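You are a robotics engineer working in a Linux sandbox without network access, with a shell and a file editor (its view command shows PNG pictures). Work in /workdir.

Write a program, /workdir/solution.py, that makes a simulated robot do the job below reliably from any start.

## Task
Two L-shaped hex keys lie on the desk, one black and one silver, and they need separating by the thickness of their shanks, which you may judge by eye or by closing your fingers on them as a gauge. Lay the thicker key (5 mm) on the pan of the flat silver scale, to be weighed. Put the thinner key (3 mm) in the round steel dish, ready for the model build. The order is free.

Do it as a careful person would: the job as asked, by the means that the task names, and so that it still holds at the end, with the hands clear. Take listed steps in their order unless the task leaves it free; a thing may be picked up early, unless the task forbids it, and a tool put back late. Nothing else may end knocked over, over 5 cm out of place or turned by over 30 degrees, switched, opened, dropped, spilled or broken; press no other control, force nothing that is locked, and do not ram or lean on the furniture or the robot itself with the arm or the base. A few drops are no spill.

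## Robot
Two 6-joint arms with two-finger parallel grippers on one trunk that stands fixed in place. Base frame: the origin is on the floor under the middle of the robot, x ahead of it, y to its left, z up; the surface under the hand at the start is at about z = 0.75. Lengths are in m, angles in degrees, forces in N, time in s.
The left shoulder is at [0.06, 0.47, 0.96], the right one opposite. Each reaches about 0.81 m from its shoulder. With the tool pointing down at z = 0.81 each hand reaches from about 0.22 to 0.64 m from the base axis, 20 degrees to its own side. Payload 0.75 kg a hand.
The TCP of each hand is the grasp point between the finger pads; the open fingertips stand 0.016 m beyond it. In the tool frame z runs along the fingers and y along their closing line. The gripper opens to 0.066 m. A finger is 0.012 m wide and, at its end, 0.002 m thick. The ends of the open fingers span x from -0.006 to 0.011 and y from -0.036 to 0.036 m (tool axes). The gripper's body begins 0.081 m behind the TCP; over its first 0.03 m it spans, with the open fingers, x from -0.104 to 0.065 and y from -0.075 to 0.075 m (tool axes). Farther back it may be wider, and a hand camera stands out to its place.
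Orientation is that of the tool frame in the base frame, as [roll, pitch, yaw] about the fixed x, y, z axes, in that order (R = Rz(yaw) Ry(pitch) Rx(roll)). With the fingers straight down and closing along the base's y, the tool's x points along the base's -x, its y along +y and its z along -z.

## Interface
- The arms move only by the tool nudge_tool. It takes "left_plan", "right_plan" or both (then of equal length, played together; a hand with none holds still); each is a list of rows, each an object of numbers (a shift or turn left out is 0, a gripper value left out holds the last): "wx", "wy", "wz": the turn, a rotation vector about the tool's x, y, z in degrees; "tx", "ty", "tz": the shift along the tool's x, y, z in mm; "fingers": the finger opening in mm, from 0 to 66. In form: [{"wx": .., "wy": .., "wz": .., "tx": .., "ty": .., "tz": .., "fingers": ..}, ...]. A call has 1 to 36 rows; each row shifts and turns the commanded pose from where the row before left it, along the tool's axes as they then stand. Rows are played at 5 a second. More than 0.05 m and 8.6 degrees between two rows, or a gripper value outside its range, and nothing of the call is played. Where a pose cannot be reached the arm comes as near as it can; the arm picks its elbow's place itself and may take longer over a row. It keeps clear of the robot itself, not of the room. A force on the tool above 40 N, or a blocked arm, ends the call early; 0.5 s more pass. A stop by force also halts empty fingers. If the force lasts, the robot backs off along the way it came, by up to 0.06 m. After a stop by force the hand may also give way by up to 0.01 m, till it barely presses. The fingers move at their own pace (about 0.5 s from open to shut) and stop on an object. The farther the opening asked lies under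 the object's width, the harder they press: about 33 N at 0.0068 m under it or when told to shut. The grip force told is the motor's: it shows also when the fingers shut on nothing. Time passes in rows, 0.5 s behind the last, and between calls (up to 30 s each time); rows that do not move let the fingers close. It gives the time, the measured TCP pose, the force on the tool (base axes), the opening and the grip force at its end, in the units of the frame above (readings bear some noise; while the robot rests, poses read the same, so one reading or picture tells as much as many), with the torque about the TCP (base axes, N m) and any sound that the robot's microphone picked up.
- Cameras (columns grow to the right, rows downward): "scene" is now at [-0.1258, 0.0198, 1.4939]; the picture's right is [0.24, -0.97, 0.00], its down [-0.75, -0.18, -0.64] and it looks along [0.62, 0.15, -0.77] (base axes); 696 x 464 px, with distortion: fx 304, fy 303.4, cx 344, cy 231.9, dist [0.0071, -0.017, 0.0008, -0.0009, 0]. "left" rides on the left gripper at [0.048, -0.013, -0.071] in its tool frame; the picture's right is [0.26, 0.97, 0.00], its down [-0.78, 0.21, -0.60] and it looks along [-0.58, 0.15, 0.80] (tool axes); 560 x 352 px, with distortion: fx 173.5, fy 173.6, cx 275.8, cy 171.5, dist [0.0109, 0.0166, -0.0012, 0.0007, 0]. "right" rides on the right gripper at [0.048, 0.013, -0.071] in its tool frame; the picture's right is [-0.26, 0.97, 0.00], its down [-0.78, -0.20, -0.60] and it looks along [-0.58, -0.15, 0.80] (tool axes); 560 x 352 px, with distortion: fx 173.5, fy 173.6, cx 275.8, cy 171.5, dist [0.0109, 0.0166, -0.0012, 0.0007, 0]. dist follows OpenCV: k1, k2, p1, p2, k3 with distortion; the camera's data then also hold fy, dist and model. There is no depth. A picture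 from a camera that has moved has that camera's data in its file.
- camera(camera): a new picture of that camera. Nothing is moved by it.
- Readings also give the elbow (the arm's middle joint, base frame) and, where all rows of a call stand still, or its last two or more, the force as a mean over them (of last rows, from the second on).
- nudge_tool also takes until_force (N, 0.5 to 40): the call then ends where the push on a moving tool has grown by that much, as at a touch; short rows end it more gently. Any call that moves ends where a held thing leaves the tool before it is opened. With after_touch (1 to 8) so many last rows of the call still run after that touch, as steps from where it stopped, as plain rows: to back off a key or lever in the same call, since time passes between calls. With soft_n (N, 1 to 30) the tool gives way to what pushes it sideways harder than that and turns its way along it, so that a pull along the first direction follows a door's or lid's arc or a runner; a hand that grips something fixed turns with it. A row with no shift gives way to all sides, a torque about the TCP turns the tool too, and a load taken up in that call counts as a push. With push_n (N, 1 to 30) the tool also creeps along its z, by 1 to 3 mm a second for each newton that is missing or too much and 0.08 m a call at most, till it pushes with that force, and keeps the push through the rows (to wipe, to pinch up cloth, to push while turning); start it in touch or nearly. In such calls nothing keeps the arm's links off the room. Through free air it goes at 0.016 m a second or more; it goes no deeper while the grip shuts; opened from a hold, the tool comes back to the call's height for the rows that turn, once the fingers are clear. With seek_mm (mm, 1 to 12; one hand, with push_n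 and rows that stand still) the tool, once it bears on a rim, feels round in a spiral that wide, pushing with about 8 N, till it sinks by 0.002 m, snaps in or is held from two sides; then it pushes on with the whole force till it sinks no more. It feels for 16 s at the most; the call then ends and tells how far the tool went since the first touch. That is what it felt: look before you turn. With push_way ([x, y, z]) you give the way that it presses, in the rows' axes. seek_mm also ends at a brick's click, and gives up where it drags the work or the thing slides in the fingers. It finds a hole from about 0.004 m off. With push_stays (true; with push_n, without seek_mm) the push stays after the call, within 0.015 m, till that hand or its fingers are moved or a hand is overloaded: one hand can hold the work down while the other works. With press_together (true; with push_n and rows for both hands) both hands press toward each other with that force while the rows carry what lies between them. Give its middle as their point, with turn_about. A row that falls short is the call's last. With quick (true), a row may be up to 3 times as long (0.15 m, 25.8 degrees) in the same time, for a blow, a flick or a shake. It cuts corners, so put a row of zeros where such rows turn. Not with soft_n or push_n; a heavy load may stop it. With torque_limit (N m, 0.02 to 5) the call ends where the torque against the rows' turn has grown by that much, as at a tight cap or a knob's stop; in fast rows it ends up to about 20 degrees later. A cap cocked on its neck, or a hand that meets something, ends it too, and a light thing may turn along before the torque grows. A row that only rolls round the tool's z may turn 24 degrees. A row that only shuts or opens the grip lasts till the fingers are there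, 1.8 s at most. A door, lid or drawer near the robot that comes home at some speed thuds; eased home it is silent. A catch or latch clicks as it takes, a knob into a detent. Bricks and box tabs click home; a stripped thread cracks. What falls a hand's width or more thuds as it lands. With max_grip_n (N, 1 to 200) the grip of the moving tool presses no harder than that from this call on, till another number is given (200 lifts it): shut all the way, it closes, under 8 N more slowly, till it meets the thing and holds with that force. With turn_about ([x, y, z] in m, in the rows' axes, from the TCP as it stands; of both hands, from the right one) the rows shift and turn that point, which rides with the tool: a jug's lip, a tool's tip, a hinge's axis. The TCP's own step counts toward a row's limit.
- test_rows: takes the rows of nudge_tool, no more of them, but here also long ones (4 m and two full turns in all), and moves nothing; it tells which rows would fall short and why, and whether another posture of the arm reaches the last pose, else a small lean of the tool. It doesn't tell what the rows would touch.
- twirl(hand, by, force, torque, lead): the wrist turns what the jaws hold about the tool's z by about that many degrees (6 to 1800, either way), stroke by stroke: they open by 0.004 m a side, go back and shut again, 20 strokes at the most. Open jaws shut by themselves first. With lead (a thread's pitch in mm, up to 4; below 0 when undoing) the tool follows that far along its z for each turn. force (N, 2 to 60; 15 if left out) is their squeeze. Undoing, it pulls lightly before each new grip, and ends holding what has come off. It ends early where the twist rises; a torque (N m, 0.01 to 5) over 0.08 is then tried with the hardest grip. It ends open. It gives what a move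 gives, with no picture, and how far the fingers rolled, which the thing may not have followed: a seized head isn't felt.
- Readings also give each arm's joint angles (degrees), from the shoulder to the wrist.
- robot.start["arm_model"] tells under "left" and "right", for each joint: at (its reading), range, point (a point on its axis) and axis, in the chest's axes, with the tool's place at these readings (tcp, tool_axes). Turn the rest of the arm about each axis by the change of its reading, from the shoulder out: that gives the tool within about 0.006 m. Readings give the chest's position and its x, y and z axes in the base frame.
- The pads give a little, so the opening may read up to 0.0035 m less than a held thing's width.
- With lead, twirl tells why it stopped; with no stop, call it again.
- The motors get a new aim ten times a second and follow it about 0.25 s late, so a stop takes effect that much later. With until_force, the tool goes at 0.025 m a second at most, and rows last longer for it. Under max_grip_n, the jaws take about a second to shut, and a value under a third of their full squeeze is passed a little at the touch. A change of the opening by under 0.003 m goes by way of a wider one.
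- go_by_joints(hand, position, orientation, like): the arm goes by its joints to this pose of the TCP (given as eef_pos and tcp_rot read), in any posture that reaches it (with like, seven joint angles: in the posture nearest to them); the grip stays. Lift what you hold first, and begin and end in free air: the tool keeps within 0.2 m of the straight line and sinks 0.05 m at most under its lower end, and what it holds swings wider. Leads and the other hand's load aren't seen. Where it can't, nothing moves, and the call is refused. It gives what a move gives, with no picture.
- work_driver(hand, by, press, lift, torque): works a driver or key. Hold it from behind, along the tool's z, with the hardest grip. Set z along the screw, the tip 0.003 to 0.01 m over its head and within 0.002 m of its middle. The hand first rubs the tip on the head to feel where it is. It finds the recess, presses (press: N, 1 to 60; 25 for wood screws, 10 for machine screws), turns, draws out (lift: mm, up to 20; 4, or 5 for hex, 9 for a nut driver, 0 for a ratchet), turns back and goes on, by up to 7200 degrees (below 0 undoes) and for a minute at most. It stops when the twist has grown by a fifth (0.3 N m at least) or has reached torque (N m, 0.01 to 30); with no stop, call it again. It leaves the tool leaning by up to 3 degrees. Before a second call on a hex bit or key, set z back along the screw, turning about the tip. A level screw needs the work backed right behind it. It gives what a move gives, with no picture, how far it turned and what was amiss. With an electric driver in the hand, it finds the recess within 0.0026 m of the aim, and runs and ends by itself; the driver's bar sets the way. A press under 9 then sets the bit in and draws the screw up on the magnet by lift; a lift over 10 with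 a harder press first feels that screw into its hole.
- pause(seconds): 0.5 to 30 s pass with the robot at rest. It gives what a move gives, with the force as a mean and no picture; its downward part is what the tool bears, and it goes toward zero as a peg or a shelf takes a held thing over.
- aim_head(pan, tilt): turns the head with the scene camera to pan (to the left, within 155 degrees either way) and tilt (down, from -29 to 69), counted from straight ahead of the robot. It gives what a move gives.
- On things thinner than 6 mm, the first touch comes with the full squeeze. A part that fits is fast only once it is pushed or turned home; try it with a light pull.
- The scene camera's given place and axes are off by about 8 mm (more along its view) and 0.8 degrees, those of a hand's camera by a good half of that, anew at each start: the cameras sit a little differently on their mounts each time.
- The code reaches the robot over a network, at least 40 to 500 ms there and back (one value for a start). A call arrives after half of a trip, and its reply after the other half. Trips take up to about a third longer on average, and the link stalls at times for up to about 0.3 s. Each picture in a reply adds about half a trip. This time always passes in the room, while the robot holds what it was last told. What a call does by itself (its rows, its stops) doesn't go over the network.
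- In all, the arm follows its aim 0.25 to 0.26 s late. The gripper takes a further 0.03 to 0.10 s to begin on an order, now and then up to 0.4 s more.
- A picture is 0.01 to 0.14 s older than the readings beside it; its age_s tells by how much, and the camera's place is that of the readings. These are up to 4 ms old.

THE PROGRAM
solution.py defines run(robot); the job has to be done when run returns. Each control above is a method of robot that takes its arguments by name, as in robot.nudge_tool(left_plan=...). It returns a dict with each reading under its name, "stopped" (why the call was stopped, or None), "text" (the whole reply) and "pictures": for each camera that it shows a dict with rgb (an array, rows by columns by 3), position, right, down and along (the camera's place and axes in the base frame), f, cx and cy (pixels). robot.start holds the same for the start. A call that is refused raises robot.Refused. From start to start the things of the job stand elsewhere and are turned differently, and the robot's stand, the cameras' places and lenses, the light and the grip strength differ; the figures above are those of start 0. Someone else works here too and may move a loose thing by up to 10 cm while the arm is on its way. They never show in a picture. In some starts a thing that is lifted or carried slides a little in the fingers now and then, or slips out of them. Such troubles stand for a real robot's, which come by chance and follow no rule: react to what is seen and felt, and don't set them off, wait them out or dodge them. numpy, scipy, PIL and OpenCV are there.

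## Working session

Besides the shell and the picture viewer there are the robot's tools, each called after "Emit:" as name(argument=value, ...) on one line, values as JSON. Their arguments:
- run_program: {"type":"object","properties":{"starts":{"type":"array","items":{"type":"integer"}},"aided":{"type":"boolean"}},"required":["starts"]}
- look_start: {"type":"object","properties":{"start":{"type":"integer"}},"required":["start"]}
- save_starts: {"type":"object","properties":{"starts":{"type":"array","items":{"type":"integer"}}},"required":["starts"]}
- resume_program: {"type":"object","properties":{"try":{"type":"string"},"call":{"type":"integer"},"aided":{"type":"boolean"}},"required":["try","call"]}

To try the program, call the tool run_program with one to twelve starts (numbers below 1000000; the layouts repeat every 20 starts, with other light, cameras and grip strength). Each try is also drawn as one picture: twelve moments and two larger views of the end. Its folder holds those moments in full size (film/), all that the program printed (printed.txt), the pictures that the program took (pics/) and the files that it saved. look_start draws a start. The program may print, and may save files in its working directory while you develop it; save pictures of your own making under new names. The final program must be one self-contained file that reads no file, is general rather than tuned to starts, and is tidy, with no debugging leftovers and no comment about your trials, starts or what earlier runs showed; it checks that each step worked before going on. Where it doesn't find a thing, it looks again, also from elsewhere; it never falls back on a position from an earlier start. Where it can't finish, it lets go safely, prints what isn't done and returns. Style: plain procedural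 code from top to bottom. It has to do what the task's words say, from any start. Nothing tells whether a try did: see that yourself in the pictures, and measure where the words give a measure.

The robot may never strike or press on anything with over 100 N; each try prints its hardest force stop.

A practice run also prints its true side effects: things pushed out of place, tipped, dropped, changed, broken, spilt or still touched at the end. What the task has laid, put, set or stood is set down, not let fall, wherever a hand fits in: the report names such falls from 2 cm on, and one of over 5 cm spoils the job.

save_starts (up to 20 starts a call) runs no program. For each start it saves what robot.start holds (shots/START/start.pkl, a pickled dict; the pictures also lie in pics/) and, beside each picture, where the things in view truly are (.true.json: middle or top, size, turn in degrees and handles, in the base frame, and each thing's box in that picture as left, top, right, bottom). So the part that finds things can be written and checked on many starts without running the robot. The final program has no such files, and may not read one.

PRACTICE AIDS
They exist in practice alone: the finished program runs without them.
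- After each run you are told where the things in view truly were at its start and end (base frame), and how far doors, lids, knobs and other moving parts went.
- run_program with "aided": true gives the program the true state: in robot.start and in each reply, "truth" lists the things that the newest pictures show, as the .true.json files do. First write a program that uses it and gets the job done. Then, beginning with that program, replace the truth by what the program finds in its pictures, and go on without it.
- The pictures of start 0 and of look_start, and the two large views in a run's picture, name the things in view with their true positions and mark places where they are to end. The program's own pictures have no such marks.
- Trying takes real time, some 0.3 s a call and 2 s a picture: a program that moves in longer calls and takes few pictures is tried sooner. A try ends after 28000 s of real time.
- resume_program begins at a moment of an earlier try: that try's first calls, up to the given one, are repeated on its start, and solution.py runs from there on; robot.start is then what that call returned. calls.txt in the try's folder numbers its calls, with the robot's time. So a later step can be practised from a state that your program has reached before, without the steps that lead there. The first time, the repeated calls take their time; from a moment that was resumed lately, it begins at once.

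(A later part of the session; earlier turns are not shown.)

Emit:
run_program(starts=[1021,1019,1006,1030,1003,76,1013,1036])

```text
start 1021: the program ran to its end; ended at 149 s after 119 calls; force stops 0; side effects: none; picture: runs/034_start1021/film.png
truly, at the start (base frame, m): 5 mm black hex key middle [0.246, 0.159, 0.752], turned -133.0 degrees; parts scale pan top [0.508, 0.17, 0.768], turned -90.0 degrees; 3 mm silver hex key middle [0.392, -0.078, 0.751], turned 28.0 degrees; steel parts dish middle [0.494, -0.142, 0.76], turned -75.0 degrees; parts scale tare button middle [0.404, 0.115, 0.769], slid to -0.0 (shut 0.0, open 0.002); parts scale middle [0.49, 0.17, 0.759], turned -90.0 degrees; small screwdriver middle [0.586, 0.414, 0.758], turned 7.0 degrees
truly, at the end (base frame, m): 5 mm black hex key middle [0.507, 0.171, 0.77], turned -98.0 degrees; parts scale pan top [0.508, 0.17, 0.768], turned -90.0 degrees; 3 mm silver hex key middle [0.495, -0.147, 0.755], turned 30.0 degrees; steel parts dish middle [0.498, -0.145, 0.76], turned -74.0 degrees; hub carrier middle [0.517, -0.412, 0.766], turned -120.0 degrees; hub carrier middle [0.518, -0.364, 0.766], turned -70.0 degrees; model shock absorber middle [0.517, -0.465, 0.757], turned -90.0 degrees; model shock absorber middle [0.517, -0.5, 0.757], turned -90.0 degrees; small screwdriver middle [0.586, 0.414, 0.758], turned 7.0 degrees; tester switch middle [0.59, -0.44, 0.78], slid to 0.0 (shut 0.0, open 0.01); tester knob middle [0.62, -0.445, 0.782], turned to 45.0 degrees (shut 0.0, open 135.0); drive shaft middle [0.578, -0.29, 0.753], turned -94.0 degrees; parts scale middle [0.49, 0.17, 0.759], turned -90.0 degrees; parts scale tare button middle [0.404, 0.115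, 0.769], slid to -0.0 (shut 0.0, open 0.002); servo tester middle [0.631, -0.445, 0.763], turned -90.0 degrees; drive shaft middle [0.6, -0.29, 0.753], turned -84.0 degrees
truly, parts that move: parts scale tare button slides from 0 (shut) to 2 (open) mm: -0 at the start, -0 to -0 on the way, -0 at the end; shock absorber rod slides from 0 (shut) to 11 (open) mm: -0 at the start, -0 to -0 on the way, -0 at the end; tester knob turns from 0 (shut) to 135 (open) degrees: 45 at the start, 45 to 45 on the way, 45 at the end; tester switch slides from 0 (shut) to 10 (open) mm: 0 at the start, 0 to 0 on the way, 0 at the end; right suspension arm turns from 0 (shut) to 22 (open) degrees: -0 at the start, -0 to -0 on the way, -0 at the end; crown gear turns from 0 (shut) to 360 (open) degrees: -0 at the start, -0 to -0 on the way, -0 at the end
Holding the thick key; the fingers read 4.8 mm.
Holding the thin key; the fingers read 2.0 mm.
Done: the thick key to the scale.
Done: the thin key to the dish.

start 1019: the program ran to its end; ended at 189 s after 148 calls; force stops 0; side effects: none; picture: runs/034_start1019/film.png
truly, at the start (base frame, m): 5 mm black hex key middle [0.265, 0.04, 0.752], turned -65.0 degrees; parts scale pan top [0.508, 0.12, 0.768], turned -90.0 degrees; 3 mm silver hex key middle [0.432, -0.169, 0.751], turned 83.0 degrees; steel parts dish middle [0.525, -0.153, 0.76], turned -54.0 degrees; parts scale tare button middle [0.404, 0.065, 0.769], slid to -0.0 (shut 0.0, open 0.002); parts scale middle [0.49, 0.12, 0.759], turned -90.0 degrees; hub carrier middle [0.518, -0.414, 0.766], turned -70.0 degrees
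truly, at the end (base frame, m): 5 mm black hex key middle [0.504, 0.114, 0.77], turned 36.0 degrees; parts scale pan top [0.508, 0.12, 0.768], turned -90.0 degrees; 3 mm silver hex key middle [0.527, -0.155, 0.755], turned 66.0 degrees; steel parts dish middle [0.532, -0.154, 0.76], turned -53.0 degrees; hub carrier middle [0.518, -0.414, 0.766], turned -70.0 degrees; hub carrier middle [0.517, -0.462, 0.766], turned -120.0 degrees; model shock absorber middle [0.517, -0.515, 0.757], turned -90.0 degrees; small screwdriver middle [0.586, 0.364, 0.758], turned 7.0 degrees; model shock absorber middle [0.516, -0.55, 0.757], turned -90.0 degrees; drive shaft middle [0.578, -0.34, 0.753], turned -94.0 degrees; tester knob middle [0.62, -0.495, 0.782], turned to 45.0 degrees (shut 0.0, open 135.0); drive shaft middle [0.6, -0.34, 0.753], turned -84.0 degrees; art brush middle [0.6, 0.508, 0.755], turned -1.0 degrees; art brush middle [0.615, 0.48, 0.755], turned 2.0 degrees; instruction sheet middle [0.335, 0.75, 0.75], its own corners [[0.223, 0.813, 0.75], [0.238, 0.665, 0.75], [0.447, 0.687, 0.75], [0.432, 0.834, 0.75]], 100% lying open; servo tester middle [0.631, -0.495, 0.763], turned -90.0 degrees
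truly, parts that move: parts scale tare button slides from 0 (shut) to 2 (open) mm: -0 at the start, -0 to -0 on the way, -0 at the end; tester knob turns from 0 (shut) to 135 (open) degrees: 45 at the start, 45 to 45 on the way, 45 at the end; right suspension arm turns from 0 (shut) to 22 (open) degrees: -0 at the start, -0 to -0 on the way, -0 at the end; crown gear turns from 0 (shut) to 360 (open) degrees: -0 at the start, -0 to -0 on the way, -0 at the end
Holding the thick key; the fingers read 4.8 mm.
The key slipped from the fingers.
Holding the thin key; the fingers read 2.1 mm.
Holding the thick key; the fingers read 4.8 mm.
Done: the thick key to the scale.
Done: the thin key to the dish.

start 1006: the program ran to its end; ended at 175 s after 133 calls; force stops 0; side effects: none; picture: runs/034_start1006/film.png
truly, at the start (base frame, m): 5 mm black hex key middle [0.33, -0.026, 0.752], turned -99.0 degrees; parts scale pan top [0.508, 0.07, 0.768], turned -90.0 degrees; 3 mm silver hex key middle [0.376, -0.181, 0.751], turned 71.0 degrees; steel parts dish middle [0.504, -0.169, 0.76], turned -109.0 degrees; parts scale tare button middle [0.404, 0.015, 0.769], slid to -0.0 (shut 0.0, open 0.002); parts scale middle [0.49, 0.07, 0.759], turned -90.0 degrees; drive shaft middle [0.578, -0.39, 0.753], turned -94.0 degrees; hub carrier middle [0.518, -0.464, 0.766], turned -70.0 degrees; drive shaft middle [0.6, -0.39, 0.753], turned -84.0 degrees; hub carrier middle [0.517, -0.512, 0.766], turned -120.0 degrees; gearbox cover middle [0.688, -0.182, 0.761], turned 176.0 degrees; model rear wing middle [0.69, -0.4, 0.781], turned -6.0 degrees; model shock absorber middle [0.516, -0.565, 0.757], turned -90.0 degrees
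truly, at the end (base frame, m): 5 mm black hex key middle [0.515, 0.075, 0.77], turned -93.0 degrees; parts scale pan top [0.508, 0.07, 0.768], turned -90.0 degrees; 3 mm silver hex key middle [0.503, -0.17, 0.756], turned 61.0 degrees; steel parts dish middle [0.506, -0.169, 0.76], turned -109.0 degrees; hub carrier middle [0.518, -0.464, 0.766], turned -70.0 degrees; hub carrier middle [0.517, -0.512, 0.766], turned -120.0 degrees; model shock absorber middle [0.516, -0.565, 0.757], turned -90.0 degrees; small screwdriver middle [0.585, 0.314, 0.758], turned 7.0 degrees; drive shaft middle [0.578, -0.39, 0.753], turned -94.0 degrees; shock absorber rod middle [0.542, -0.565, 0.757], slid to -0.0 (shut 0.0, open 0.011); model shock absorber middle [0.516, -0.6, 0.757], turned -90.0 degrees; instruction sheet middle [0.335, 0.7, 0.75], its own corners [[0.223, 0.763, 0.75], [0.238, 0.615, 0.75], [0.447, 0.637, 0.75], [0.432, 0.784, 0.75]], 100% lying open; drive shaft middle [0.6, -0.39, 0.753], turned -84.0 degrees; art brush middle [0.6, 0.458, 0.755], turned -1.0 degrees; tester knob middle [0.62, -0.545, 0.782], turned to 45.0 degrees (shut 0.0, open 135.0); art brush middle [0.615, 0.43, 0.755], turned 2.0 degrees
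truly, parts that move: parts scale tare button slides from 0 (shut) to 2 (open) mm: -0 at the start, -0 to -0 on the way, -0 at the end; shock absorber rod slides from 0 (shut) to 11 (open) mm: -0 at the start, -0 to -0 on the way, -0 at the end; tester knob turns from 0 (shut) to 135 (open) degrees: 45 at the start, 45 to 45 on the way, 45 at the end; tester switch slides from 0 (shut) to 10 (open) mm: 0 at the start, 0 to 0 on the way, 0 at the end; right suspension arm turns from 0 (shut) to 22 (open) degrees: -0 at the start, -0 to -0 on the way, -0 at the end; crown gear turns from 0 (shut) to 360 (open) degrees: -0 at the start, -0 to -0 on the way, -0 at the end
The fingers could not be lined up with the thick key; looking again.
Holding the thin key; the fingers read 2.2 mm.
Holding the thick key; the fingers read 5.0 mm.
Done: the thick key to the scale.
Done: the thin key to the dish.

start 1030: the program ran to its end; ended at 166 s after 123 calls; force stops 0; side effects: none; picture: runs/034_start1030/film.png
truly, at the start (base frame, m): 5 mm black hex key middle [0.326, -0.023, 0.752], turned -90.0 degrees; parts scale pan top [0.479, -0.239, 0.768], turned -135.0 degrees; 3 mm silver hex key middle [0.257, -0.279, 0.751], turned -51.0 degrees; steel parts dish middle [0.262, -0.432, 0.76], turned -179.0 degrees; parts scale tare button middle [0.367, -0.204, 0.769], slid to -0.0 (shut 0.0, open 0.002); gearbox cover middle [0.429, -0.544, 0.761], turned 131.0 degrees; parts scale middle [0.467, -0.226, 0.759], turned -135.0 degrees; right suspension arm middle [0.644, -0.476, 0.779], turned to -0.0 degrees (shut 0.0, open 22.0); model car chassis middle [0.546, -0.646, 0.766], turned 136.0 degrees; crown gear middle [0.68, -0.517, 0.782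], turned to -0.0 degrees (shut 0.0, open 360.0); model rear wing middle [0.276, -0.7, 0.781], turned -51.0 degrees; drive cup middle [0.697, -0.369, 0.756], turned 2.0 degrees; left suspension arm middle [0.712, -0.544, 0.777], turned to -0.0 degrees (shut 0.0, open 22.0); small screwdriver middle [0.707, -0.121, 0.758], turned -38.0 degrees
truly, at the end (base frame, m): 5 mm black hex key middle [0.481, -0.243, 0.77], turned -113.0 degrees; parts scale pan top [0.479, -0.239, 0.768], turned -135.0 degrees; 3 mm silver hex key middle [0.265, -0.43, 0.755], turned -53.0 degrees; steel parts dish middle [0.266, -0.43, 0.76], turned -180.0 degrees; steel washer middle [0.291, -0.428, 0.755], turned -140.0 degrees; steel washer middle [0.287, -0.448, 0.755], turned -180.0 degrees; gearbox cover middle [0.429, -0.544, 0.761], turned 131.0 degrees; drive shaft middle [0.204, -0.614, 0.753], turned -139.0 degrees; parts scale tare button middle [0.367, -0.204, 0.769], slid to -0.0 (shut 0.0, open 0.002); drive shaft middle [0.219, -0.629, 0.753], turned -129.0 degrees; model rear wing middle [0.276, -0.7, 0.781], turned -51.0 degrees; parts scale middle [0.467, -0.226, 0.759], turned -135.0 degrees; right suspension arm middle [0.644, -0.476, 0.779], turned to -0.0 degrees (shut 0.0, open 22.0); model car chassis middle [0.546, -0.646, 0.766], turned 136.0 degrees; nine volt battery middle [0.17, -0.776, 0.778], turned -135.0 degrees; crown gear middle [0.68, -0.517, 0.782], turned to -0.0 degrees (shut 0.0, open 360.0)
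truly, parts that move: parts scale tare button slides from 0 (shut) to 2 (open) mm: -0 at the start, -0 to -0 on the way, -0 at the end; right suspension arm turns from 0 (shut) to 22 (open) degrees: -0 at the start, -0 to -0 on the way, -0 at the end; crown gear turns from 0 (shut) to 360 (open) degrees: -0 at the start, -0 to -0 on the way, -0 at the end; left suspension arm turns from 0 (shut) to 22 (open) degrees: -0 at the start, -0 to -0 on the way, -0 at the end; tester knob turns from 0 (shut) to 135 (open) degrees: 45 at the start, 45 to 45 on the way, 45 at the end; shock absorber rod slides from 0 (shut) to 11 (open) mm: -0 at the start, -0 to -0 on the way, -0 at the end; tester switch slides from 0 (shut) to 10 (open) mm: 0 at the start, 0 to 0 on the way, 0 at the end
The fingers could not be lined up with the thick key; looking again.
Holding the thin key; the fingers read 1.8 mm.
Holding the thick key; the fingers read 4.8 mm.
Done: the thick key to the scale.
Done: the thin key to the dish.

start 1003: the program ran to its end; ended at 183 s after 134 calls; force stops 0; side effects: none; picture: runs/034_start1003/film.png
truly, at the start (base frame, m): 5 mm black hex key middle [0.37, -0.019, 0.752], turned 147.0 degrees; parts scale pan top [0.558, 0.12, 0.768], turned -90.0 degrees; 3 mm silver hex key middle [0.384, -0.189, 0.751], turned -161.0 degrees; steel parts dish middle [0.537, -0.137, 0.76], turned -121.0 degrees; parts scale tare button middle [0.454, 0.065, 0.769], slid to -0.0 (shut 0.0, open 0.002); hub carrier middle [0.568, -0.414, 0.766], turned -70.0 degrees; drive shaft middle [0.628, -0.34, 0.753], turned -94.0 degrees; drive shaft middle [0.65, -0.34, 0.753], turned -84.0 degrees; parts scale middle [0.54, 0.12, 0.759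], turned -90.0 degrees; hub carrier middle [0.567, -0.462, 0.766], turned -120.0 degrees; gearbox cover middle [0.738, -0.132, 0.761], turned 176.0 degrees; model shock absorber middle [0.567, -0.515, 0.757], turned -90.0 degrees
truly, at the end (base frame, m): 5 mm black hex key middle [0.553, 0.118, 0.77], turned 142.0 degrees; parts scale pan top [0.558, 0.12, 0.768], turned -90.0 degrees; 3 mm silver hex key middle [0.534, -0.137, 0.756], turned -98.0 degrees; steel parts dish middle [0.534, -0.136, 0.76], turned -121.0 degrees; hub carrier middle [0.568, -0.414, 0.766], turned -70.0 degrees; hub carrier middle [0.567, -0.462, 0.766], turned -120.0 degrees; model shock absorber middle [0.567, -0.515, 0.757], turned -90.0 degrees; model shock absorber middle [0.566, -0.55, 0.757], turned -90.0 degrees; small screwdriver middle [0.636, 0.364, 0.758], turned 7.0 degrees; drive shaft middle [0.628, -0.34, 0.753], turned -94.0 degrees; instruction sheet middle [0.385, 0.75, 0.75], its own corners [[0.273, 0.813, 0.75], [0.288, 0.665, 0.75], [0.497, 0.687, 0.75], [0.482, 0.834, 0.75]], 100% lying open; tester knob middle [0.67, -0.495, 0.782], turned to 45.0 degrees (shut 0.0, open 135.0); drive shaft middle [0.65, -0.34, 0.753], turned -84.0 degrees; art brush middle [0.65, 0.508, 0.755], turned -1.0 degrees
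truly, parts that move: parts scale tare button slides from 0 (shut) to 2 (open) mm: -0 at the start, -0 to -0 on the way, -0 at the end; tester knob turns from 0 (shut) to 135 (open) degrees: 45 at the start, 45 to 45 on the way, 45 at the end; right suspension arm turns from 0 (shut) to 22 (open) degrees: -0 at the start, -0 to -0 on the way, -0 at the end; crown gear turns from 0 (shut) to 360 (open) degrees: -0 at the start, -0 to -0 on the way, -0 at the end
The fingers could not be lined up with the thick key; looking again.
Holding the thin key; the fingers read 2.1 mm.
Holding the thick key; the fingers read 4.8 mm.
Done: the thick key to the scale.
Done: the thin key to the dish.

start 76: the program ran to its end; ended at 187 s after 119 calls; force stops 0; side effects: none; picture: runs/034_start76/film.png
truly, at the start (base frame, m): 5 mm black hex key middle [0.347, 0.173, 0.752], turned -108.0 degrees; parts scale pan top [0.608, 0.12, 0.768], turned -90.0 degrees; 3 mm silver hex key middle [0.489, -0.143, 0.751], turned 34.0 degrees; steel parts dish middle [0.542, -0.242, 0.76], turned 58.0 degrees; parts scale tare button middle [0.504, 0.065, 0.769], slid to -0.0 (shut 0.0, open 0.002); hub carrier middle [0.618, -0.414, 0.766], turned -70.0 degrees; drive shaft middle [0.678, -0.34, 0.753], turned -94.0 degrees; hub carrier middle [0.617, -0.462, 0.766], turned -120.0 degrees; drive shaft middle [0.7, -0.34, 0.753], turned -84.0 degrees; parts scale middle [0.59, 0.12, 0.759], turned -90.0 degrees
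truly, at the end (base frame, m): 5 mm black hex key middle [0.62, 0.122, 0.77], turned -116.0 degrees; parts scale pan top [0.608, 0.12, 0.768], turned -90.0 degrees; 3 mm silver hex key middle [0.548, -0.242, 0.756], turned 33.0 degrees; steel parts dish middle [0.542, -0.242, 0.76], turned 58.0 degrees; hub carrier middle [0.618, -0.414, 0.766], turned -70.0 degrees; hub carrier middle [0.617, -0.462, 0.766], turned -120.0 degrees; model shock absorber middle [0.617, -0.515, 0.757], turned -90.0 degrees; model shock absorber middle [0.616, -0.55, 0.757], turned -90.0 degrees; small screwdriver middle [0.686, 0.364, 0.758], turned 7.0 degrees; instruction sheet middle [0.435, 0.75, 0.75], its own corners [[0.323, 0.813, 0.75], [0.338, 0.665, 0.75], [0.547, 0.687, 0.75], [0.532, 0.834, 0.75]], 100% lying open
truly, parts that move: parts scale tare button slides from 0 (shut) to 2 (open) mm: -0 at the start, -0 to -0 on the way, -0 at the end; right suspension arm turns from 0 (shut) to 22 (open) degrees: -0 at the start, -0 to -0 on the way, -0 at the end; crown gear turns from 0 (shut) to 360 (open) degrees: -0 at the start, -0 to -0 on the way, -0 at the end; left suspension arm turns from 0 (shut) to 22 (open) degrees: -0 at the start, -0 to -0 on the way, -0 at the end; tester knob turns from 0 (shut) to 135 (open) degrees: 45 at the start, 45 to 45 on the way, 45 at the end; tester switch slides from 0 (shut) to 10 (open) mm: 0 at the start, 0 to 0 on the way, 0 at the end; shock absorber rod slides from 0 (shut) to 11 (open) mm: -0 at the start, -0 to -0 on the way, -0 at the end
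Holding the thick key; the fingers read 4.8 mm.
Holding the thin key; the fingers read 2.0 mm.
Done: the thick key to the scale.
Done: the thin key to the dish.

start 1013: the program ran to its end; ended at 169 s after 134 calls; force stops 0; side effects: none; picture: runs/034_start1013/film.png
truly, at the start (base frame, m): 5 mm black hex key middle [0.353, 0.201, 0.752], turned 6.0 degrees; parts scale pan top [0.558, 0.17, 0.768], turned -90.0 degrees; 3 mm silver hex key middle [0.425, -0.139, 0.751], turned -115.0 degrees; steel parts dish middle [0.601, -0.157, 0.76], turned 171.0 degrees; parts scale tare button middle [0.454, 0.115, 0.769], slid to -0.0 (shut 0.0, open 0.002); parts scale middle [0.54, 0.17, 0.759], turned -90.0 degrees; hub carrier middle [0.568, -0.364, 0.766], turned -70.0 degrees; drive shaft middle [0.628, -0.29, 0.753], turned -94.0 degrees; hub carrier middle [0.567, -0.411, 0.766], turned -120.0 degrees
truly, at the end (base frame, m): 5 mm black hex key middle [0.559, 0.172, 0.77], turned -79.0 degrees; parts scale pan top [0.558, 0.17, 0.768], turned -90.0 degrees; steel parts dish middle [0.597, -0.159, 0.76], turned 171.0 degrees; hub carrier middle [0.567, -0.411, 0.766], turned -120.0 degrees; hub carrier middle [0.568, -0.364, 0.766], turned -70.0 degrees; model shock absorber middle [0.567, -0.465, 0.757], turned -90.0 degrees; model shock absorber middle [0.567, -0.5, 0.757], turned -90.0 degrees; small screwdriver middle [0.635, 0.414, 0.758], turned 7.0 degrees; parts scale tare button middle [0.454, 0.115, 0.769], slid to -0.0 (shut 0.0, open 0.002); parts scale middle [0.54, 0.17, 0.759], turned -90.0 degrees; tester knob middle [0.67, -0.445, 0.782], turned to 45.0 degrees (shut 0.0, open 135.0); drive shaft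 middle [0.628, -0.29, 0.753], turned -94.0 degrees; narrow model wheel middle [0.575, -0.685, 0.771], turned -40.0 degrees; drive shaft middle [0.65, -0.29, 0.753], turned -84.0 degrees; servo tester middle [0.681, -0.445, 0.763], turned -90.0 degrees
truly, parts that move: parts scale tare button slides from 0 (shut) to 2 (open) mm: -0 at the start, -0 to -0 on the way, -0 at the end; shock absorber rod slides from 0 (shut) to 11 (open) mm: -0 at the start, -0 to -0 on the way, -0 at the end; tester knob turns from 0 (shut) to 135 (open) degrees: 45 at the start, 45 to 45 on the way, 45 at the end; right suspension arm turns from 0 (shut) to 22 (open) degrees: -0 at the start, -0 to -0 on the way, -0 at the end; crown gear turns from 0 (shut) to 360 (open) degrees: -0 at the start, -0 to -0 on the way, -0 at the end; pinion shaft turns from 0 (shut) to 360 (open) degrees: -0 at the start, -0 to -0 on the way, -0 at the end; tester switch slides from 0 (shut) to 10 (open) mm: 0 at the start, 0 to 0 on the way, 0 at the end
The fingers could not be lined up with the thick key; looking again.
Holding the thin key; the fingers read 2.1 mm.
Holding the thick key; the fingers read 5.0 mm.
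Done: the thick key to the scale.
Done: the thin key to the dish.

start 1036: the program ran to its end; ended at 193 s after 137 calls; force stops 1, the hardest at 40 N; side effects: none; picture: runs/034_start1036/film.png
truly, at the start (base frame, m): 5 mm black hex key middle [0.347, 0.173, 0.752], turned -108.0 degrees; parts scale pan top [0.608, 0.12, 0.768], turned -90.0 degrees; 3 mm silver hex key middle [0.489, -0.143, 0.751], turned 34.0 degrees; steel parts dish middle [0.542, -0.242, 0.76], turned 58.0 degrees; parts scale tare button middle [0.504, 0.065, 0.769], slid to -0.0 (shut 0.0, open 0.002); steel washer middle [0.515, -0.251, 0.755], turned 58.0 degrees; steel washer middle [0.531, -0.266, 0.755], turned 98.0 degrees; parts scale middle [0.59, 0.12, 0.759], turned -90.0 degrees; small screwdriver middle [0.686, 0.364, 0.758], turned 7.0 degrees; drive shaft middle [0.678, -0.34, 0.753], turned -94.0 degrees; hub carrier middle [0.618, -0.414, 0.766], turned -70.0 degrees; drive shaft middle [0.7, -0.34, 0.753], turned -84.0 degrees; hub carrier middle [0.617, -0.462, 0.766], turned -120.0 degrees
truly, at the end (base frame, m): 5 mm black hex key middle [0.617, 0.113, 0.77], turned -118.0 degrees; parts scale pan top [0.608, 0.12, 0.768], turned -90.0 degrees; 3 mm silver hex key middle [0.539, -0.246, 0.756], turned 33.0 degrees; steel parts dish middle [0.543, -0.241, 0.76], turned 58.0 degrees; hub carrier middle [0.618, -0.414, 0.766], turned -70.0 degrees; hub carrier middle [0.617, -0.462, 0.766], turned -120.0 degrees; model shock absorber middle [0.617, -0.515, 0.757], turned -90.0 degrees; model shock absorber middle [0.616, -0.55, 0.757], turned -90.0 degrees; small screwdriver middle [0.686, 0.364, 0.758], turned 7.0 degrees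; instruction sheet middle [0.435, 0.75, 0.75], its own corners [[0.323, 0.813, 0.75], [0.338, 0.665, 0.75], [0.547, 0.687, 0.75], [0.532, 0.834, 0.75]], 100% lying open
truly, parts that move: parts scale tare button slides from 0 (shut) to 2 (open) mm: -0 at the start, -0 to -0 on the way, -0 at the end; tester knob turns from 0 (shut) to 135 (open) degrees: 45 at the start, 45 to 45 on the way, 45 at the end; tester switch slides from 0 (shut) to 10 (open) mm: 0 at the start, 0 to 0 on the way, 0 at the end; shock absorber rod slides from 0 (shut) to 11 (open) mm: -0 at the start, -0 to -0 on the way, -0 at the end; right suspension arm turns from 0 (shut) to 22 (open) degrees: -0 at the start, -0 to -0 on the way, -0 at the end; crown gear turns from 0 (shut) to 360 (open) degrees: -0 at the start, -0 to -0 on the way, -0 at the end
The fingers could not be lined up with the thick key; looking again.
Holding the thin key; the fingers read 1.9 mm.
Holding the thick key; the fingers read 4.6 mm.
Done: the thick key to the scale.
Done: the thin key to the dish.
```

```bash
cd /workdir/dev; ls; cat build.sh; wc -l part1.py part2.py part3.py; cat part1.py
```

```text
build.sh
collect.py
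crop.py
data.py
debug.py
dish.pkl
dishlooks.py
drop.py
drop_thickdish.py
drop_thin.py
ends.py
extra.py
final_v1.py
fing.pkl
fing.py
fing2.py
leg.pkl
logs.py
m.png
m0.png
m1.png
m2.png
m24.png
mk_dish.py
part1.py
part1_v3.py
part1_v4.py
part1_v5.py
part1_v6.py
part2.py
part2_v3.py
part2_v4.py
part2_v5.py
part2_v6.py
part3.py
part3_v1.py
part3_v2.py
part3_v3.py
part3_v4.py
part3_v5.py
part3_v6.py
probe.py
relay.py
see.py
sheet.py
show.py
sol.py
t_close.py
t_col.py
t_dish.py
t_dish2.py
t_dish3.py
t_dish4.py
t_dishpic.py
t_find.py
t_leg.py
t_leg2.py
t_line.py
t_line2.py
t_loose.py
t_mask.py
t_scale.py
t_touch.py
t_true.py
truth.py
#!/bin/bash
cd /workdir/dev; cat part1.py part2.py part3.py > sol.py
if [ "$1" = final ]; then cp sol.py ../solution.py; else cat sol.py debug.py $1 > ../solution.py; fi
python3 -m py_compile ../solution.py && rm -rf ../__pycache__
  208 part1.py
  186 part2.py
  592 part3.py
  986 total
"""Sorts two hex keys by the thickness of their shanks: the thick one onto the scale, the thin one into the dish.

The head camera finds the things, a hand camera lines the fingers up, and the shut fingers gauge the shank.
Every round looks afresh, so a key that was moved or has slipped is simply fetched from where it now lies.
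"""
import itertools

import cv2
import numpy as np
from scipy.spatial.transform import Rotation

# The things (m).
DESK = 0.75
THICKNESS = {"thick": 0.005, "thin": 0.003}
LENGTH = {"thick": 0.090, "thin": 0.061}        # shank, from its free end to the bend
LEG = 0.35                                      # short leg, as a share of the shank
HOLDS = ((0, 0.58), (0, 0.38), (0, 0.78), (0, 0.16), (1, 0.7))      # shank or leg and how far along, best first
SCALE_TOP = DESK + 0.018
SCALE_HALF = (0.11, 0.085)
PAN_HALF = (0.073, 0.07)
PAN_OFFSET = 0.018                              # from the scale's middle, away from its display
BUTTON = np.array([-0.086, -0.055])             # the scale's tare button, from the scale's middle
DISH_RIM = DESK + 0.021
DISH_FLOOR = DESK + 0.004
DISH_RADIUS = 0.051
PLACE = {"thick": "scale", "thin": "dish"}
NAME = {"thick": "thick key", "thin": "thin key", "scale": "scale", "dish": "dish"}
SEEN_AT = {"thick": DESK + 0.002, "thin": DESK + 0.002, "scale": SCALE_TOP, "dish": DISH_RIM}
SURE = {"thick": 0.55, "thin": 0.5, "scale": 0.2, "dish": 0.25}     # fit from which a thing counts as seen
LINE = 0.0075                                   # contrast from which a line in the dish is the key
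WORK_AREA = (np.array([0.44, 0.0]), np.array([0.26, 0.55]))         # middle and half size

# The robot (m, degrees; finger openings in mm).
SHOULDER = {"left": np.array([0.06, 0.47, 0.96]), "right": np.array([0.06, -0.47, 0.96])}
TIP = 0.016                                     # from the TCP to the fingertips
PINCH = np.array([0.0027, 0, TIP])              # between the fingertips, in the tool frame
HAND_LENGTH = 0.216                             # from the wrist to the fingertips
ARM_LENGTH = 0.606                              # from the shoulder to the wrist, in two equal links
PLATFORM = 0.232                                # the gripper's body has to stay ahead of this x
DOWN = np.diag([-1.0, 1.0, -1.0])
WIDE, NARROW, SHUT = 66, 22, 0
CLOSING = (18.4, 14.8, 11.2, 7.6, 4.0)          # steps from narrow to nearly shut
EMPTY = 0.0005                                  # an opening under this holds nothing
GAUGE = 0.0034                                  # an opening over this holds the thick key
CARRY = DESK + 0.038                            # clears the scale and the dish
ROOM = 0.012                                    # enough between the fingers and an edge
EASY = 7                                        # cost up to which one hand both picks and lays
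STRAY = 0.22                                    # how far a key may have got from where the hand left it
ROUNDS = 10
HEAD_VIEWS = ((0, 55), (-15, 48), (15, 60))     # pan and tilt
SEARCH_GRID = [(x, y) for y in (0.11, 0.32, -0.11, -0.32) for x in (0.33, 0.49)]    # where the hands look around


# ---------------------------------------------------------------- geometry

def wrap(angle):
    return (angle + 180.0) % 360.0 - 180.0


def unit(angle):
    return np.array([np.cos(np.radians(angle)), np.sin(np.radians(angle))])


def level_axes(angle):
    return np.array([unit(angle), unit(angle + 90)])


def distance(a, b):
    return float(np.hypot(a[0] - b[0], a[1] - b[1]))


def direction(start, end):
    return np.degrees(np.arctan2(end[1] - start[1], end[0] - start[0]))


def bearing(hand, point):
    return direction(SHOULDER[hand], point)


# A pose is [x, y, z, heading, lean x, lean y]: the place between the fingertips, the way that the
# side without the camera faces, and the degrees by which the fingers point off straight down.

def pose_axes(pose):
    lean = Rotation.from_rotvec([pose[5], -pose[4], 0], degrees=True)
    return (lean * Rotation.from_euler("z", pose[3], degrees=True)).as_matrix() @ DOWN


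def raised(pose, by):
    return pose + [0, 0, by, 0, 0, 0]


def leaning(heading, pitch, roll):
    """Lean in the base frame from a pitch along the heading and a roll to its left."""
    return (pitch * unit(heading) + roll * unit(heading + 90)).T


def pitch_and_roll(pose, heading):
    return pose[4:] @ unit(heading), pose[4:] @ unit(heading + 90)


def wrist_place(hand, poses):
    """Where the wrist is, counted from the shoulder."""
    lean = np.radians(poses[..., 4:])
    tilt = np.linalg.norm(lean, axis=-1, keepdims=True)
    fingers = np.concatenate([lean * np.sinc(tilt / np.pi), -np.cos(tilt)], axis=-1)
    return poses[..., :3] - HAND_LENGTH * fingers - SHOULDER[hand]


def joint_angles(hand, pose):
    """Swing of the arm, lift of the upper arm, half the elbow's bend, and the wrist's three angles."""
    x, y, z = wrist_place(hand, pose)
    stretch = min(np.linalg.norm([x, y, z]) / ARM_LENGTH, 1)
    swing, slope, bend = np.degrees([np.arctan2(y, x), np.arctan2(z, np.hypot(x, y)), np.arccos(stretch)])
    pitch, roll = pitch_and_roll(pose, swing)
    return np.array([swing, slope + bend, bend, pose[3] - swing, pitch - slope + bend, roll])


def joint_pose(hand, angles):
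    swing, lift, bend, turn, pitch, roll = angles
    level, up = ARM_LENGTH * np.cos(np.radians(bend)) * unit(lift - bend)
    pose = np.r_[0, 0, 0, swing + turn, leaning(swing, pitch + lift - 2 * bend, roll)]
    pose[:3] = np.r_[level * unit(swing), up] - wrist_place(hand, pose)
    return pose


def tool_pose(reading, hand):
    axes = Rotation.from_euler("xyz", reading[hand + "_tcp_rot"], degrees=True).as_matrix()
    return np.array(reading[hand + "_eef_pos"]), axes


def measured(state, hand):
    tcp, axes = tool_pose(state["reading"], hand)
    tip = tcp + axes @ PINCH
    lean = np.degrees(axes[:2, 2]) / np.sinc(np.arccos(min(-axes[2, 2], 1)) / np.pi)
    level = Rotation.from_rotvec([-lean[1], lean[0], 0], degrees=True).apply(-axes[:, 0])
    outward = bearing(hand, tip)
    return np.array([*tip, outward + wrap(np.degrees(np.arctan2(level[1], level[0])) - outward), *lean])


def opening(state, hand):
    return state["reading"][hand + "_gripper_width"]


# ---------------------------------------------------------------- pictures

def project(view, points):
    """Pixels (column, row) of points in the base frame."""
    ray = points - view["position"]
    depth = np.maximum(ray @ view["along"], 1e-3)
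    x, y = ray @ view["right"] / depth, ray @ view["down"] / depth
    k1, k2, p1, p2, k3 = view["dist"]
    r2 = np.minimum(x * x + y * y, 5.0)
    gain = 1 + r2 * (k1 + r2 * (k2 + r2 * k3))
    column = view["cx"] + view["f"] * (x * gain + 2 * p1 * x * y + p2 * (r2 + 2 * x * x))
    row = view["cy"] + view["fy"] * (y * gain + p1 * (r2 + 2 * y * y) + 2 * p2 * x * y)
    return np.clip(np.stack([column, row], -1), -5000, 5000).astype(np.float32)


def sample(image, pixels):
    """Values of an image at a table of (column, row); zero outside it."""
    parts = [cv2.remap(image, pixels[i:i + 30000].astype(np.float32), None, cv2.INTER_LINEAR)
             for i in range(0, len(pixels), 30000)]
    return np.concatenate(parts)


def brightness(view):
    return np.log(view["rgb"].astype(np.float32).mean(2) + 25)


def finger_edges(width, backs):
    """Front and inner edge of each finger at these distances behind its tip (tool frame)."""
    backs = np.asarray(backs)[:, None]
    for side in (-1, 1):
        front = [0.0073, side * (width / 2 + 0.0024), TIP] + backs * [0.2, side * 0.45, -1]
        inner = [-0.002, side * width / 2, TIP] + backs * [-0.42, side * 0.13, -1]
        yield side, front, inner


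def mount_error(view, tcp, axes, width):
    """How far a hand camera sits from its given place (tool frame), from the open fingers' outline."""
    points, outward = [], []
    for side, front, inner in finger_edges(width, np.linspace(0, 0.018, 10)):
        end = [[x, side * width / 2, TIP] for x in np.linspace(-0.001, 0.006, 5)]
        points += [*front[1:], *inner[1:], *end]
        outward += [[1, 0.3 * side, 0]] * 9 + [[-0.3, -side, 0]] * 9 + [[0, -side, 0]] * 5
    points, outward = np.array(points), np.array(outward) * 0.0007
    light = cv2.GaussianBlur(brightness(view), (0, 0), 0.8)
    best = np.zeros(3)
    for step, count in ((0.0012, 10), (0.0003, 5)):
        shifts = best + step * np.array(list(itertools.product(range(-count, count + 1), repeat=3)))
        outside, inside = (sample(light, project(view, tcp + (points + way - shifts[:, None]) @ axes.T))
                           for way in (outward, -outward))
        contrast = np.tanh((outside - inside) / 0.8).mean(1)
        best = shifts[np.argmax(contrast - 100 * (shifts ** 2).sum(1))]
    return best, contrast.max()


def past_fingers(view, tcp, axes, width):
    """Mask of the pixels that the fingers leave free."""
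    free = np.ones(view["rgb"].shape[:2], np.uint8)
    for side, front, inner in finger_edges(width, [0, 0.025, 0.05]):
        flank = [[0.014, side * (width / 2 + y), z] for y, z in ((0.026, -0.025), (0.042, -0.04))]
        root = [[x, side * (width / 2 + y), -0.065] for x, y in ((0.02, 0.045), (-0.04, 0.01))]
        outline = project(view, tcp + np.vstack([front[:2], flank, root, inner[::-1]]) @ axes.T)
        cv2.fillPoly(free, [outline.astype(np.int32)], 0)
    return cv2.erode(free, np.ones((5, 5), np.uint8))
```

```bash
cd /workdir/dev; cat part2.py
```

```text
def top_view(view, centre, half, step, height):
    """The picture as seen from above on a level plane: columns run along x, rows along y."""
    xs, ys = (np.arange(c - h, c + h, step) for c, h in zip(centre, half))
    x, y = np.meshgrid(xs, ys)
    pixels = project(view, np.stack([x, y, np.full_like(x, height)], -1))
    light = cv2.remap(brightness(view), pixels, None, cv2.INTER_CUBIC, borderMode=cv2.BORDER_REPLICATE)
    seen = cv2.remap(view["free"], pixels, None, cv2.INTER_NEAREST)
    return light, cv2.erode(seen, np.ones((3, 3), np.uint8)).astype(np.float32), np.array([xs[0], ys[0]])


def slopes(light, spread):
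    """Steepness at each pixel, and its direction as cosine and sine of twice the angle."""
    gx, gy = (cv2.Scharr(light, cv2.CV_32F, *d) / 32 for d in ((1, 0), (0, 1)))
    c, s, total = (cv2.GaussianBlur(a, (0, 0), spread) for a in (gx * gx - gy * gy, 2 * gx * gy, gx * gx + gy * gy))
    return np.hypot(gx, gy), c / (total + 1e-9), s / (total + 1e-9)


def line_field(light, seen, step):
    """Marks thin lines, darker or brighter than the ground on both sides."""
    light = cv2.GaussianBlur(light, (0, 0), 0.0008 / step)
    disc = cv2.getStructuringElement(cv2.MORPH_ELLIPSE, (int(0.006 / step) * 2 + 1,) * 2)
    ground = cv2.morphologyEx(light, cv2.MORPH_CLOSE, disc)
    seen = seen * (ground > np.percentile(light[seen > 0], 75) - 1.1)
    bright = light - cv2.medianBlur((light * 40).astype(np.uint8), int(0.008 / step) * 2 + 1) / np.float32(40)
    bright = np.minimum(bright, cv2.morphologyEx(light, cv2.MORPH_TOPHAT, disc))
    depth = np.maximum(np.maximum(ground - light, bright) - 0.015, 0)
    strength = depth / (0.05 + 0.3 * cv2.dilate(depth, disc) + 0.7 * depth) * seen
    strength = cv2.GaussianBlur(strength, (0, 0), 0.0007 / step)
    _, c, s = slopes(light, 0.002 / step)
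    return np.dstack([strength * c, strength * s, strength, seen])


def edge_field(light, seen, step):
    """Marks sharp edges."""
    steep, c, s = slopes(cv2.GaussianBlur(light, (0, 0), 0.6), 1.0)
    steep = steep * seen
    strength = steep / (6.0 * step + cv2.dilate(steep, np.ones((3, 3), np.uint8)))
    strength = cv2.GaussianBlur(strength * steep / (steep + 6.0 * step), (0, 0), 0.8)
    return np.dstack([strength * c, strength * s, strength, seen])


# A shape is a table of points: x, y, direction across its outline there, weight.
# Points of negative weight lie where the ground has to be plain.

def key_shape(kind, side):
    """From the middle of the shank: x toward the bend, the short leg toward y * side."""
    shank = [(x, 0, 90, 0.6 / 14) for x in np.linspace(-0.47, 0.41, 14)]
    leg = [(0.5, y, 0, 0.4 / 5) for y in np.linspace(0.11, LEG - 0.03, 5)]
    ends = [(x, y, 0, -0.07) for x, y in ((-0.59, 0), (-0.67, 0), (0.64, 0), (0.72, 0), (0.5, -0.14),
                                          (0.5, -0.22), (0.5, LEG + 0.09), (0.5, LEG + 0.17))]
    flanks = [(x, y, 0, -0.05) for x in (-0.4, -0.2, 0, 0.2) for y in (-0.16, 0.16)]
    return np.array(shank + leg + ends + flanks) * [LENGTH[kind], LENGTH[kind] * side, 1, 1]


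def dish_shape():
    rim = [(*DISH_RADIUS * unit(a), a, 1 / 40) for a in range(0, 360, 9)]
    around = [(*1.22 * DISH_RADIUS * unit(a), 0, -0.4 / 20) for a in range(0, 360, 18)]
    return np.array(rim + around)


def scale_shape():
    """From the middle of the scale: x away from its display."""
    a, b = SCALE_HALF
    ends = [(s * a, y, 0, 0.2 / 9) for s in (-1, 1) for y in np.linspace(0.015 - b, b - 0.015, 9)]
    sides = [(x, s * b, 90, 0.22 / 11) for s in (-1, 1) for x in np.linspace(0.015 - a, a - 0.015, 11)]
    corners = [(p * (a - 0.005), q * (b - 0.005), 45 * p * q, 0.02) for p in (-1, 1) for q in (-1, 1)]
    button = [(*(BUTTON + 0.009 * unit(t)), t, 0.01) for t in range(0, 360, 45)]
    pan = [(x, y, 0, -0.03) for x in (-0.04, 0, 0.04, 0.08) for y in (-0.055, 0, 0.055)]
    return np.array(ends + sides + corners + button + pan)


def placed(points, poses):
    """Where a shape's points lie at each pose: x, y, yaw, size, and the shear and stretch of a thing seen aslant."""
    px, py, yaw, size, shear, stretch = poses.T.astype(np.float32)[:, :, None]
    x, y = points.T.astype(np.float32)
    x, y = x + shear * y, stretch * y
    c, s = size * np.cos(np.radians(yaw)), size * np.sin(np.radians(yaw))
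    return np.stack([px + c * x - s * y, py + s * x + c * y], -1)


def rate(search, shape, poses):
    """How well the shape fits at each pose, less a cost for being out of shape or not where it is expected."""
    expected, across, weight = search["expected"], np.radians(shape[:, 2]), shape[:, 3]
    pixels = (placed(shape[:, :2], poses) - search["corner"].astype(np.float32)) / search["step"]
    found = sample(search["field"], pixels)
    skew = np.outer(np.arctan2(poses[:, 4], poses[:, 5]), np.cos(across) ** 2)
    on, twice = weight > 0, (2 * (np.radians(poses[:, 2:3]) + across - skew)).astype(np.float32)
    fit = (found[..., 0] * np.cos(twice) + found[..., 1] * np.sin(twice))[:, on] @ weight[on]
    clutter = found[:, ~on, 2] @ weight[~on]
    seen = np.maximum(0.25 + 0.75 * found[:, on, 3] @ weight[on], 0.6 if expected else 0.85)
    cost = (poses[:, 3:] - [1, 0, 1]) ** 2 @ [2 if search["aslant"] else 5, 0.2, 0.3]
    if expected:
        cost += 0.1 * np.tanh(np.hypot(*(poses[:, :2] - expected["at"]).T) / 0.04) - 0.05
        if expected["kind"] != "dish":
            cost += 0.1 * np.tanh(abs(wrap(poses[:, 2] - expected["yaw"])) / 40)
    return (fit + clutter) / seen - cost


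def match(search, shape, anchors):
    """Best fits of a shape, as (score, pose): tried with an anchor point on each marked pixel, then refined."""
    field, step, aslant = search["field"], search["step"], search["aslant"]
    marked = np.hypot(field[..., 0], field[..., 1])
    rows, columns = np.nonzero((marked > 0.2) & (marked > 0.85 * cv2.dilate(marked, np.ones((3, 3), np.uint8))))
    if len(rows) == 0:
        return []
    stride = 1 + len(rows) // 6000
    rows, columns = rows[::stride], columns[::stride]
    smooth = cv2.GaussianBlur(field, (0, 0), 0.004 / step)[rows, columns]
    across = np.degrees(np.arctan2(smooth[:, 1], smooth[:, 0])) / 2
    poses = []
    for (x, y, normal, _), turn in itertools.product(shape[anchors], (-3, 0, 3, 177, 180, 183)):
        yaw = across - normal + turn
        place = search["corner"] + step * np.c_[columns, rows] - x * unit(yaw).T - y * unit(yaw + 90).T
        poses.append(np.c_[place, yaw, np.tile([1, 0, 1], (len(yaw), 1))])
    poses = np.vstack(poses)
    scores = rate(search, shape, poses)
    ways = [(0, -1, 1)] * 4 + [(0, -1, 1) if aslant else (0,)] * 2
    moves = np.array(list(itertools.product(*ways))) * [step, step, 1.5, 0.025, 0.12, 0.1]
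    play = np.array([0.22 if aslant else 0.12, 0.7, 0.45])
    fits = []
    for _ in range(8):
        pose = poses[np.argmax(scores)]
        scores[(np.hypot(*(poses[:, :2] - pose[:2]).T) < 0.008) & (abs(wrap(poses[:, 2] - pose[2])) < 20)] = -9
        for reach in (2, 1, 1, 1, 0.5, 0.5, 0.25, 0.25):
            tries = pose + reach * moves
            tries[:, 3:] = np.clip(tries[:, 3:], [1, 0, 1] - play, [1, 0, 1] + play)
            pose = tries[np.argmax(rate(search, shape, tries))]
        fits.append((float(rate(search, shape, pose[None])[0]), pose))
    return fits


def line_along(search, start, end):
    """How clearly a line runs between two points, leaving out its ends."""
    points = start + np.linspace(0.3, 0.9, 5)[:, None] * (end - start)
    found = sample(search["field"], (points[None] - search["corner"]) / search["step"])[0]
    return float(np.mean(found[:, :2] @ unit(2 * direction(start, end) + 180)))


def line_in_dish(view, dish):
    """Contrast of the clearest long straight line on the floor of the dish."""
    light = top_view(view, dish["at"], (0.05, 0.05), 0.001, DISH_FLOOR + 0.002)[0]
    detail = cv2.GaussianBlur(light, (0, 0), 0.7) - cv2.GaussianBlur(light, (0, 0), 1.5)
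    grid = np.dstack(np.meshgrid(np.arange(-28, 29), np.arange(-24, 24.1, 0.5)))
    best = 0
    for angle, shift in itertools.product(range(0, 180, 2), (-8, 0, 8)):
        lines = sample(detail, 50 + (grid + [shift, 0]) @ level_axes(angle))
        low, high = np.percentile(lines, (33, 67), axis=1)
        best = max(best, low.max(), -high.min())
    return best


def find(view, kinds, centre, half, height, expected=None, aslant=False):
    """Things of these kinds on a level plane within `half` of `centre`, the surest first.

    With `expected`, a thing that is partly hidden will do, and one near that pose is preferred.
    With `aslant`, a key need not lie flat."""
    keys = kinds[0] in THICKNESS
    step = (0.001 if keys else 0.0015) * (1.5 if view["far"] else 1)
    margin = 0.12 if kinds[0] == "scale" else 0.06
    light, seen, corner = top_view(view, centre, np.add(half, margin) * np.ones(2), step, height)
    if seen.sum() < 500:
        return []
    field = line_field(light, seen, step) if keys else edge_field(light, seen, step)
    search = {"field": field, "corner": corner, "step": step, "expected": expected, "aslant": aslant}
    things = []
    for kind, side in itertools.product(kinds, (1, -1) if keys else (1,)):
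        if keys:
            shape, anchors = key_shape(kind, side), [3, 10]
        else:
            shape, anchors = (dish_shape(), [0]) if kind == "dish" else (scale_shape(), [4, 13, 22, 26, 33, 37])
        for fit, pose in match(search, shape, anchors):
            thing = {"kind": kind, "score": fit, "at": pose[:2], "yaw": wrap(pose[2]), "height": height,
                     "far": view["far"], "aslant": aslant}
            if keys:        # its free end, its bend and the end of its short leg
                corners = LENGTH[kind] * np.array([[-0.5, 0], [0.5, 0], [0.5, LEG * side]])
                thing["points"] = placed(corners, pose[None])[0].astype(float)
                thing["bent"] = line_along(search, *thing["points"][1:]) > 0.35
            if np.all(abs(pose[:2] - centre) < half):
                things.append(thing)
    apart = []
    for thing in sorted(things, key=lambda t: -t["score"]):
        if all(distance(thing["at"], other["at"]) > 0.035 for other in apart):
            apart.append(thing)
    return apart
```

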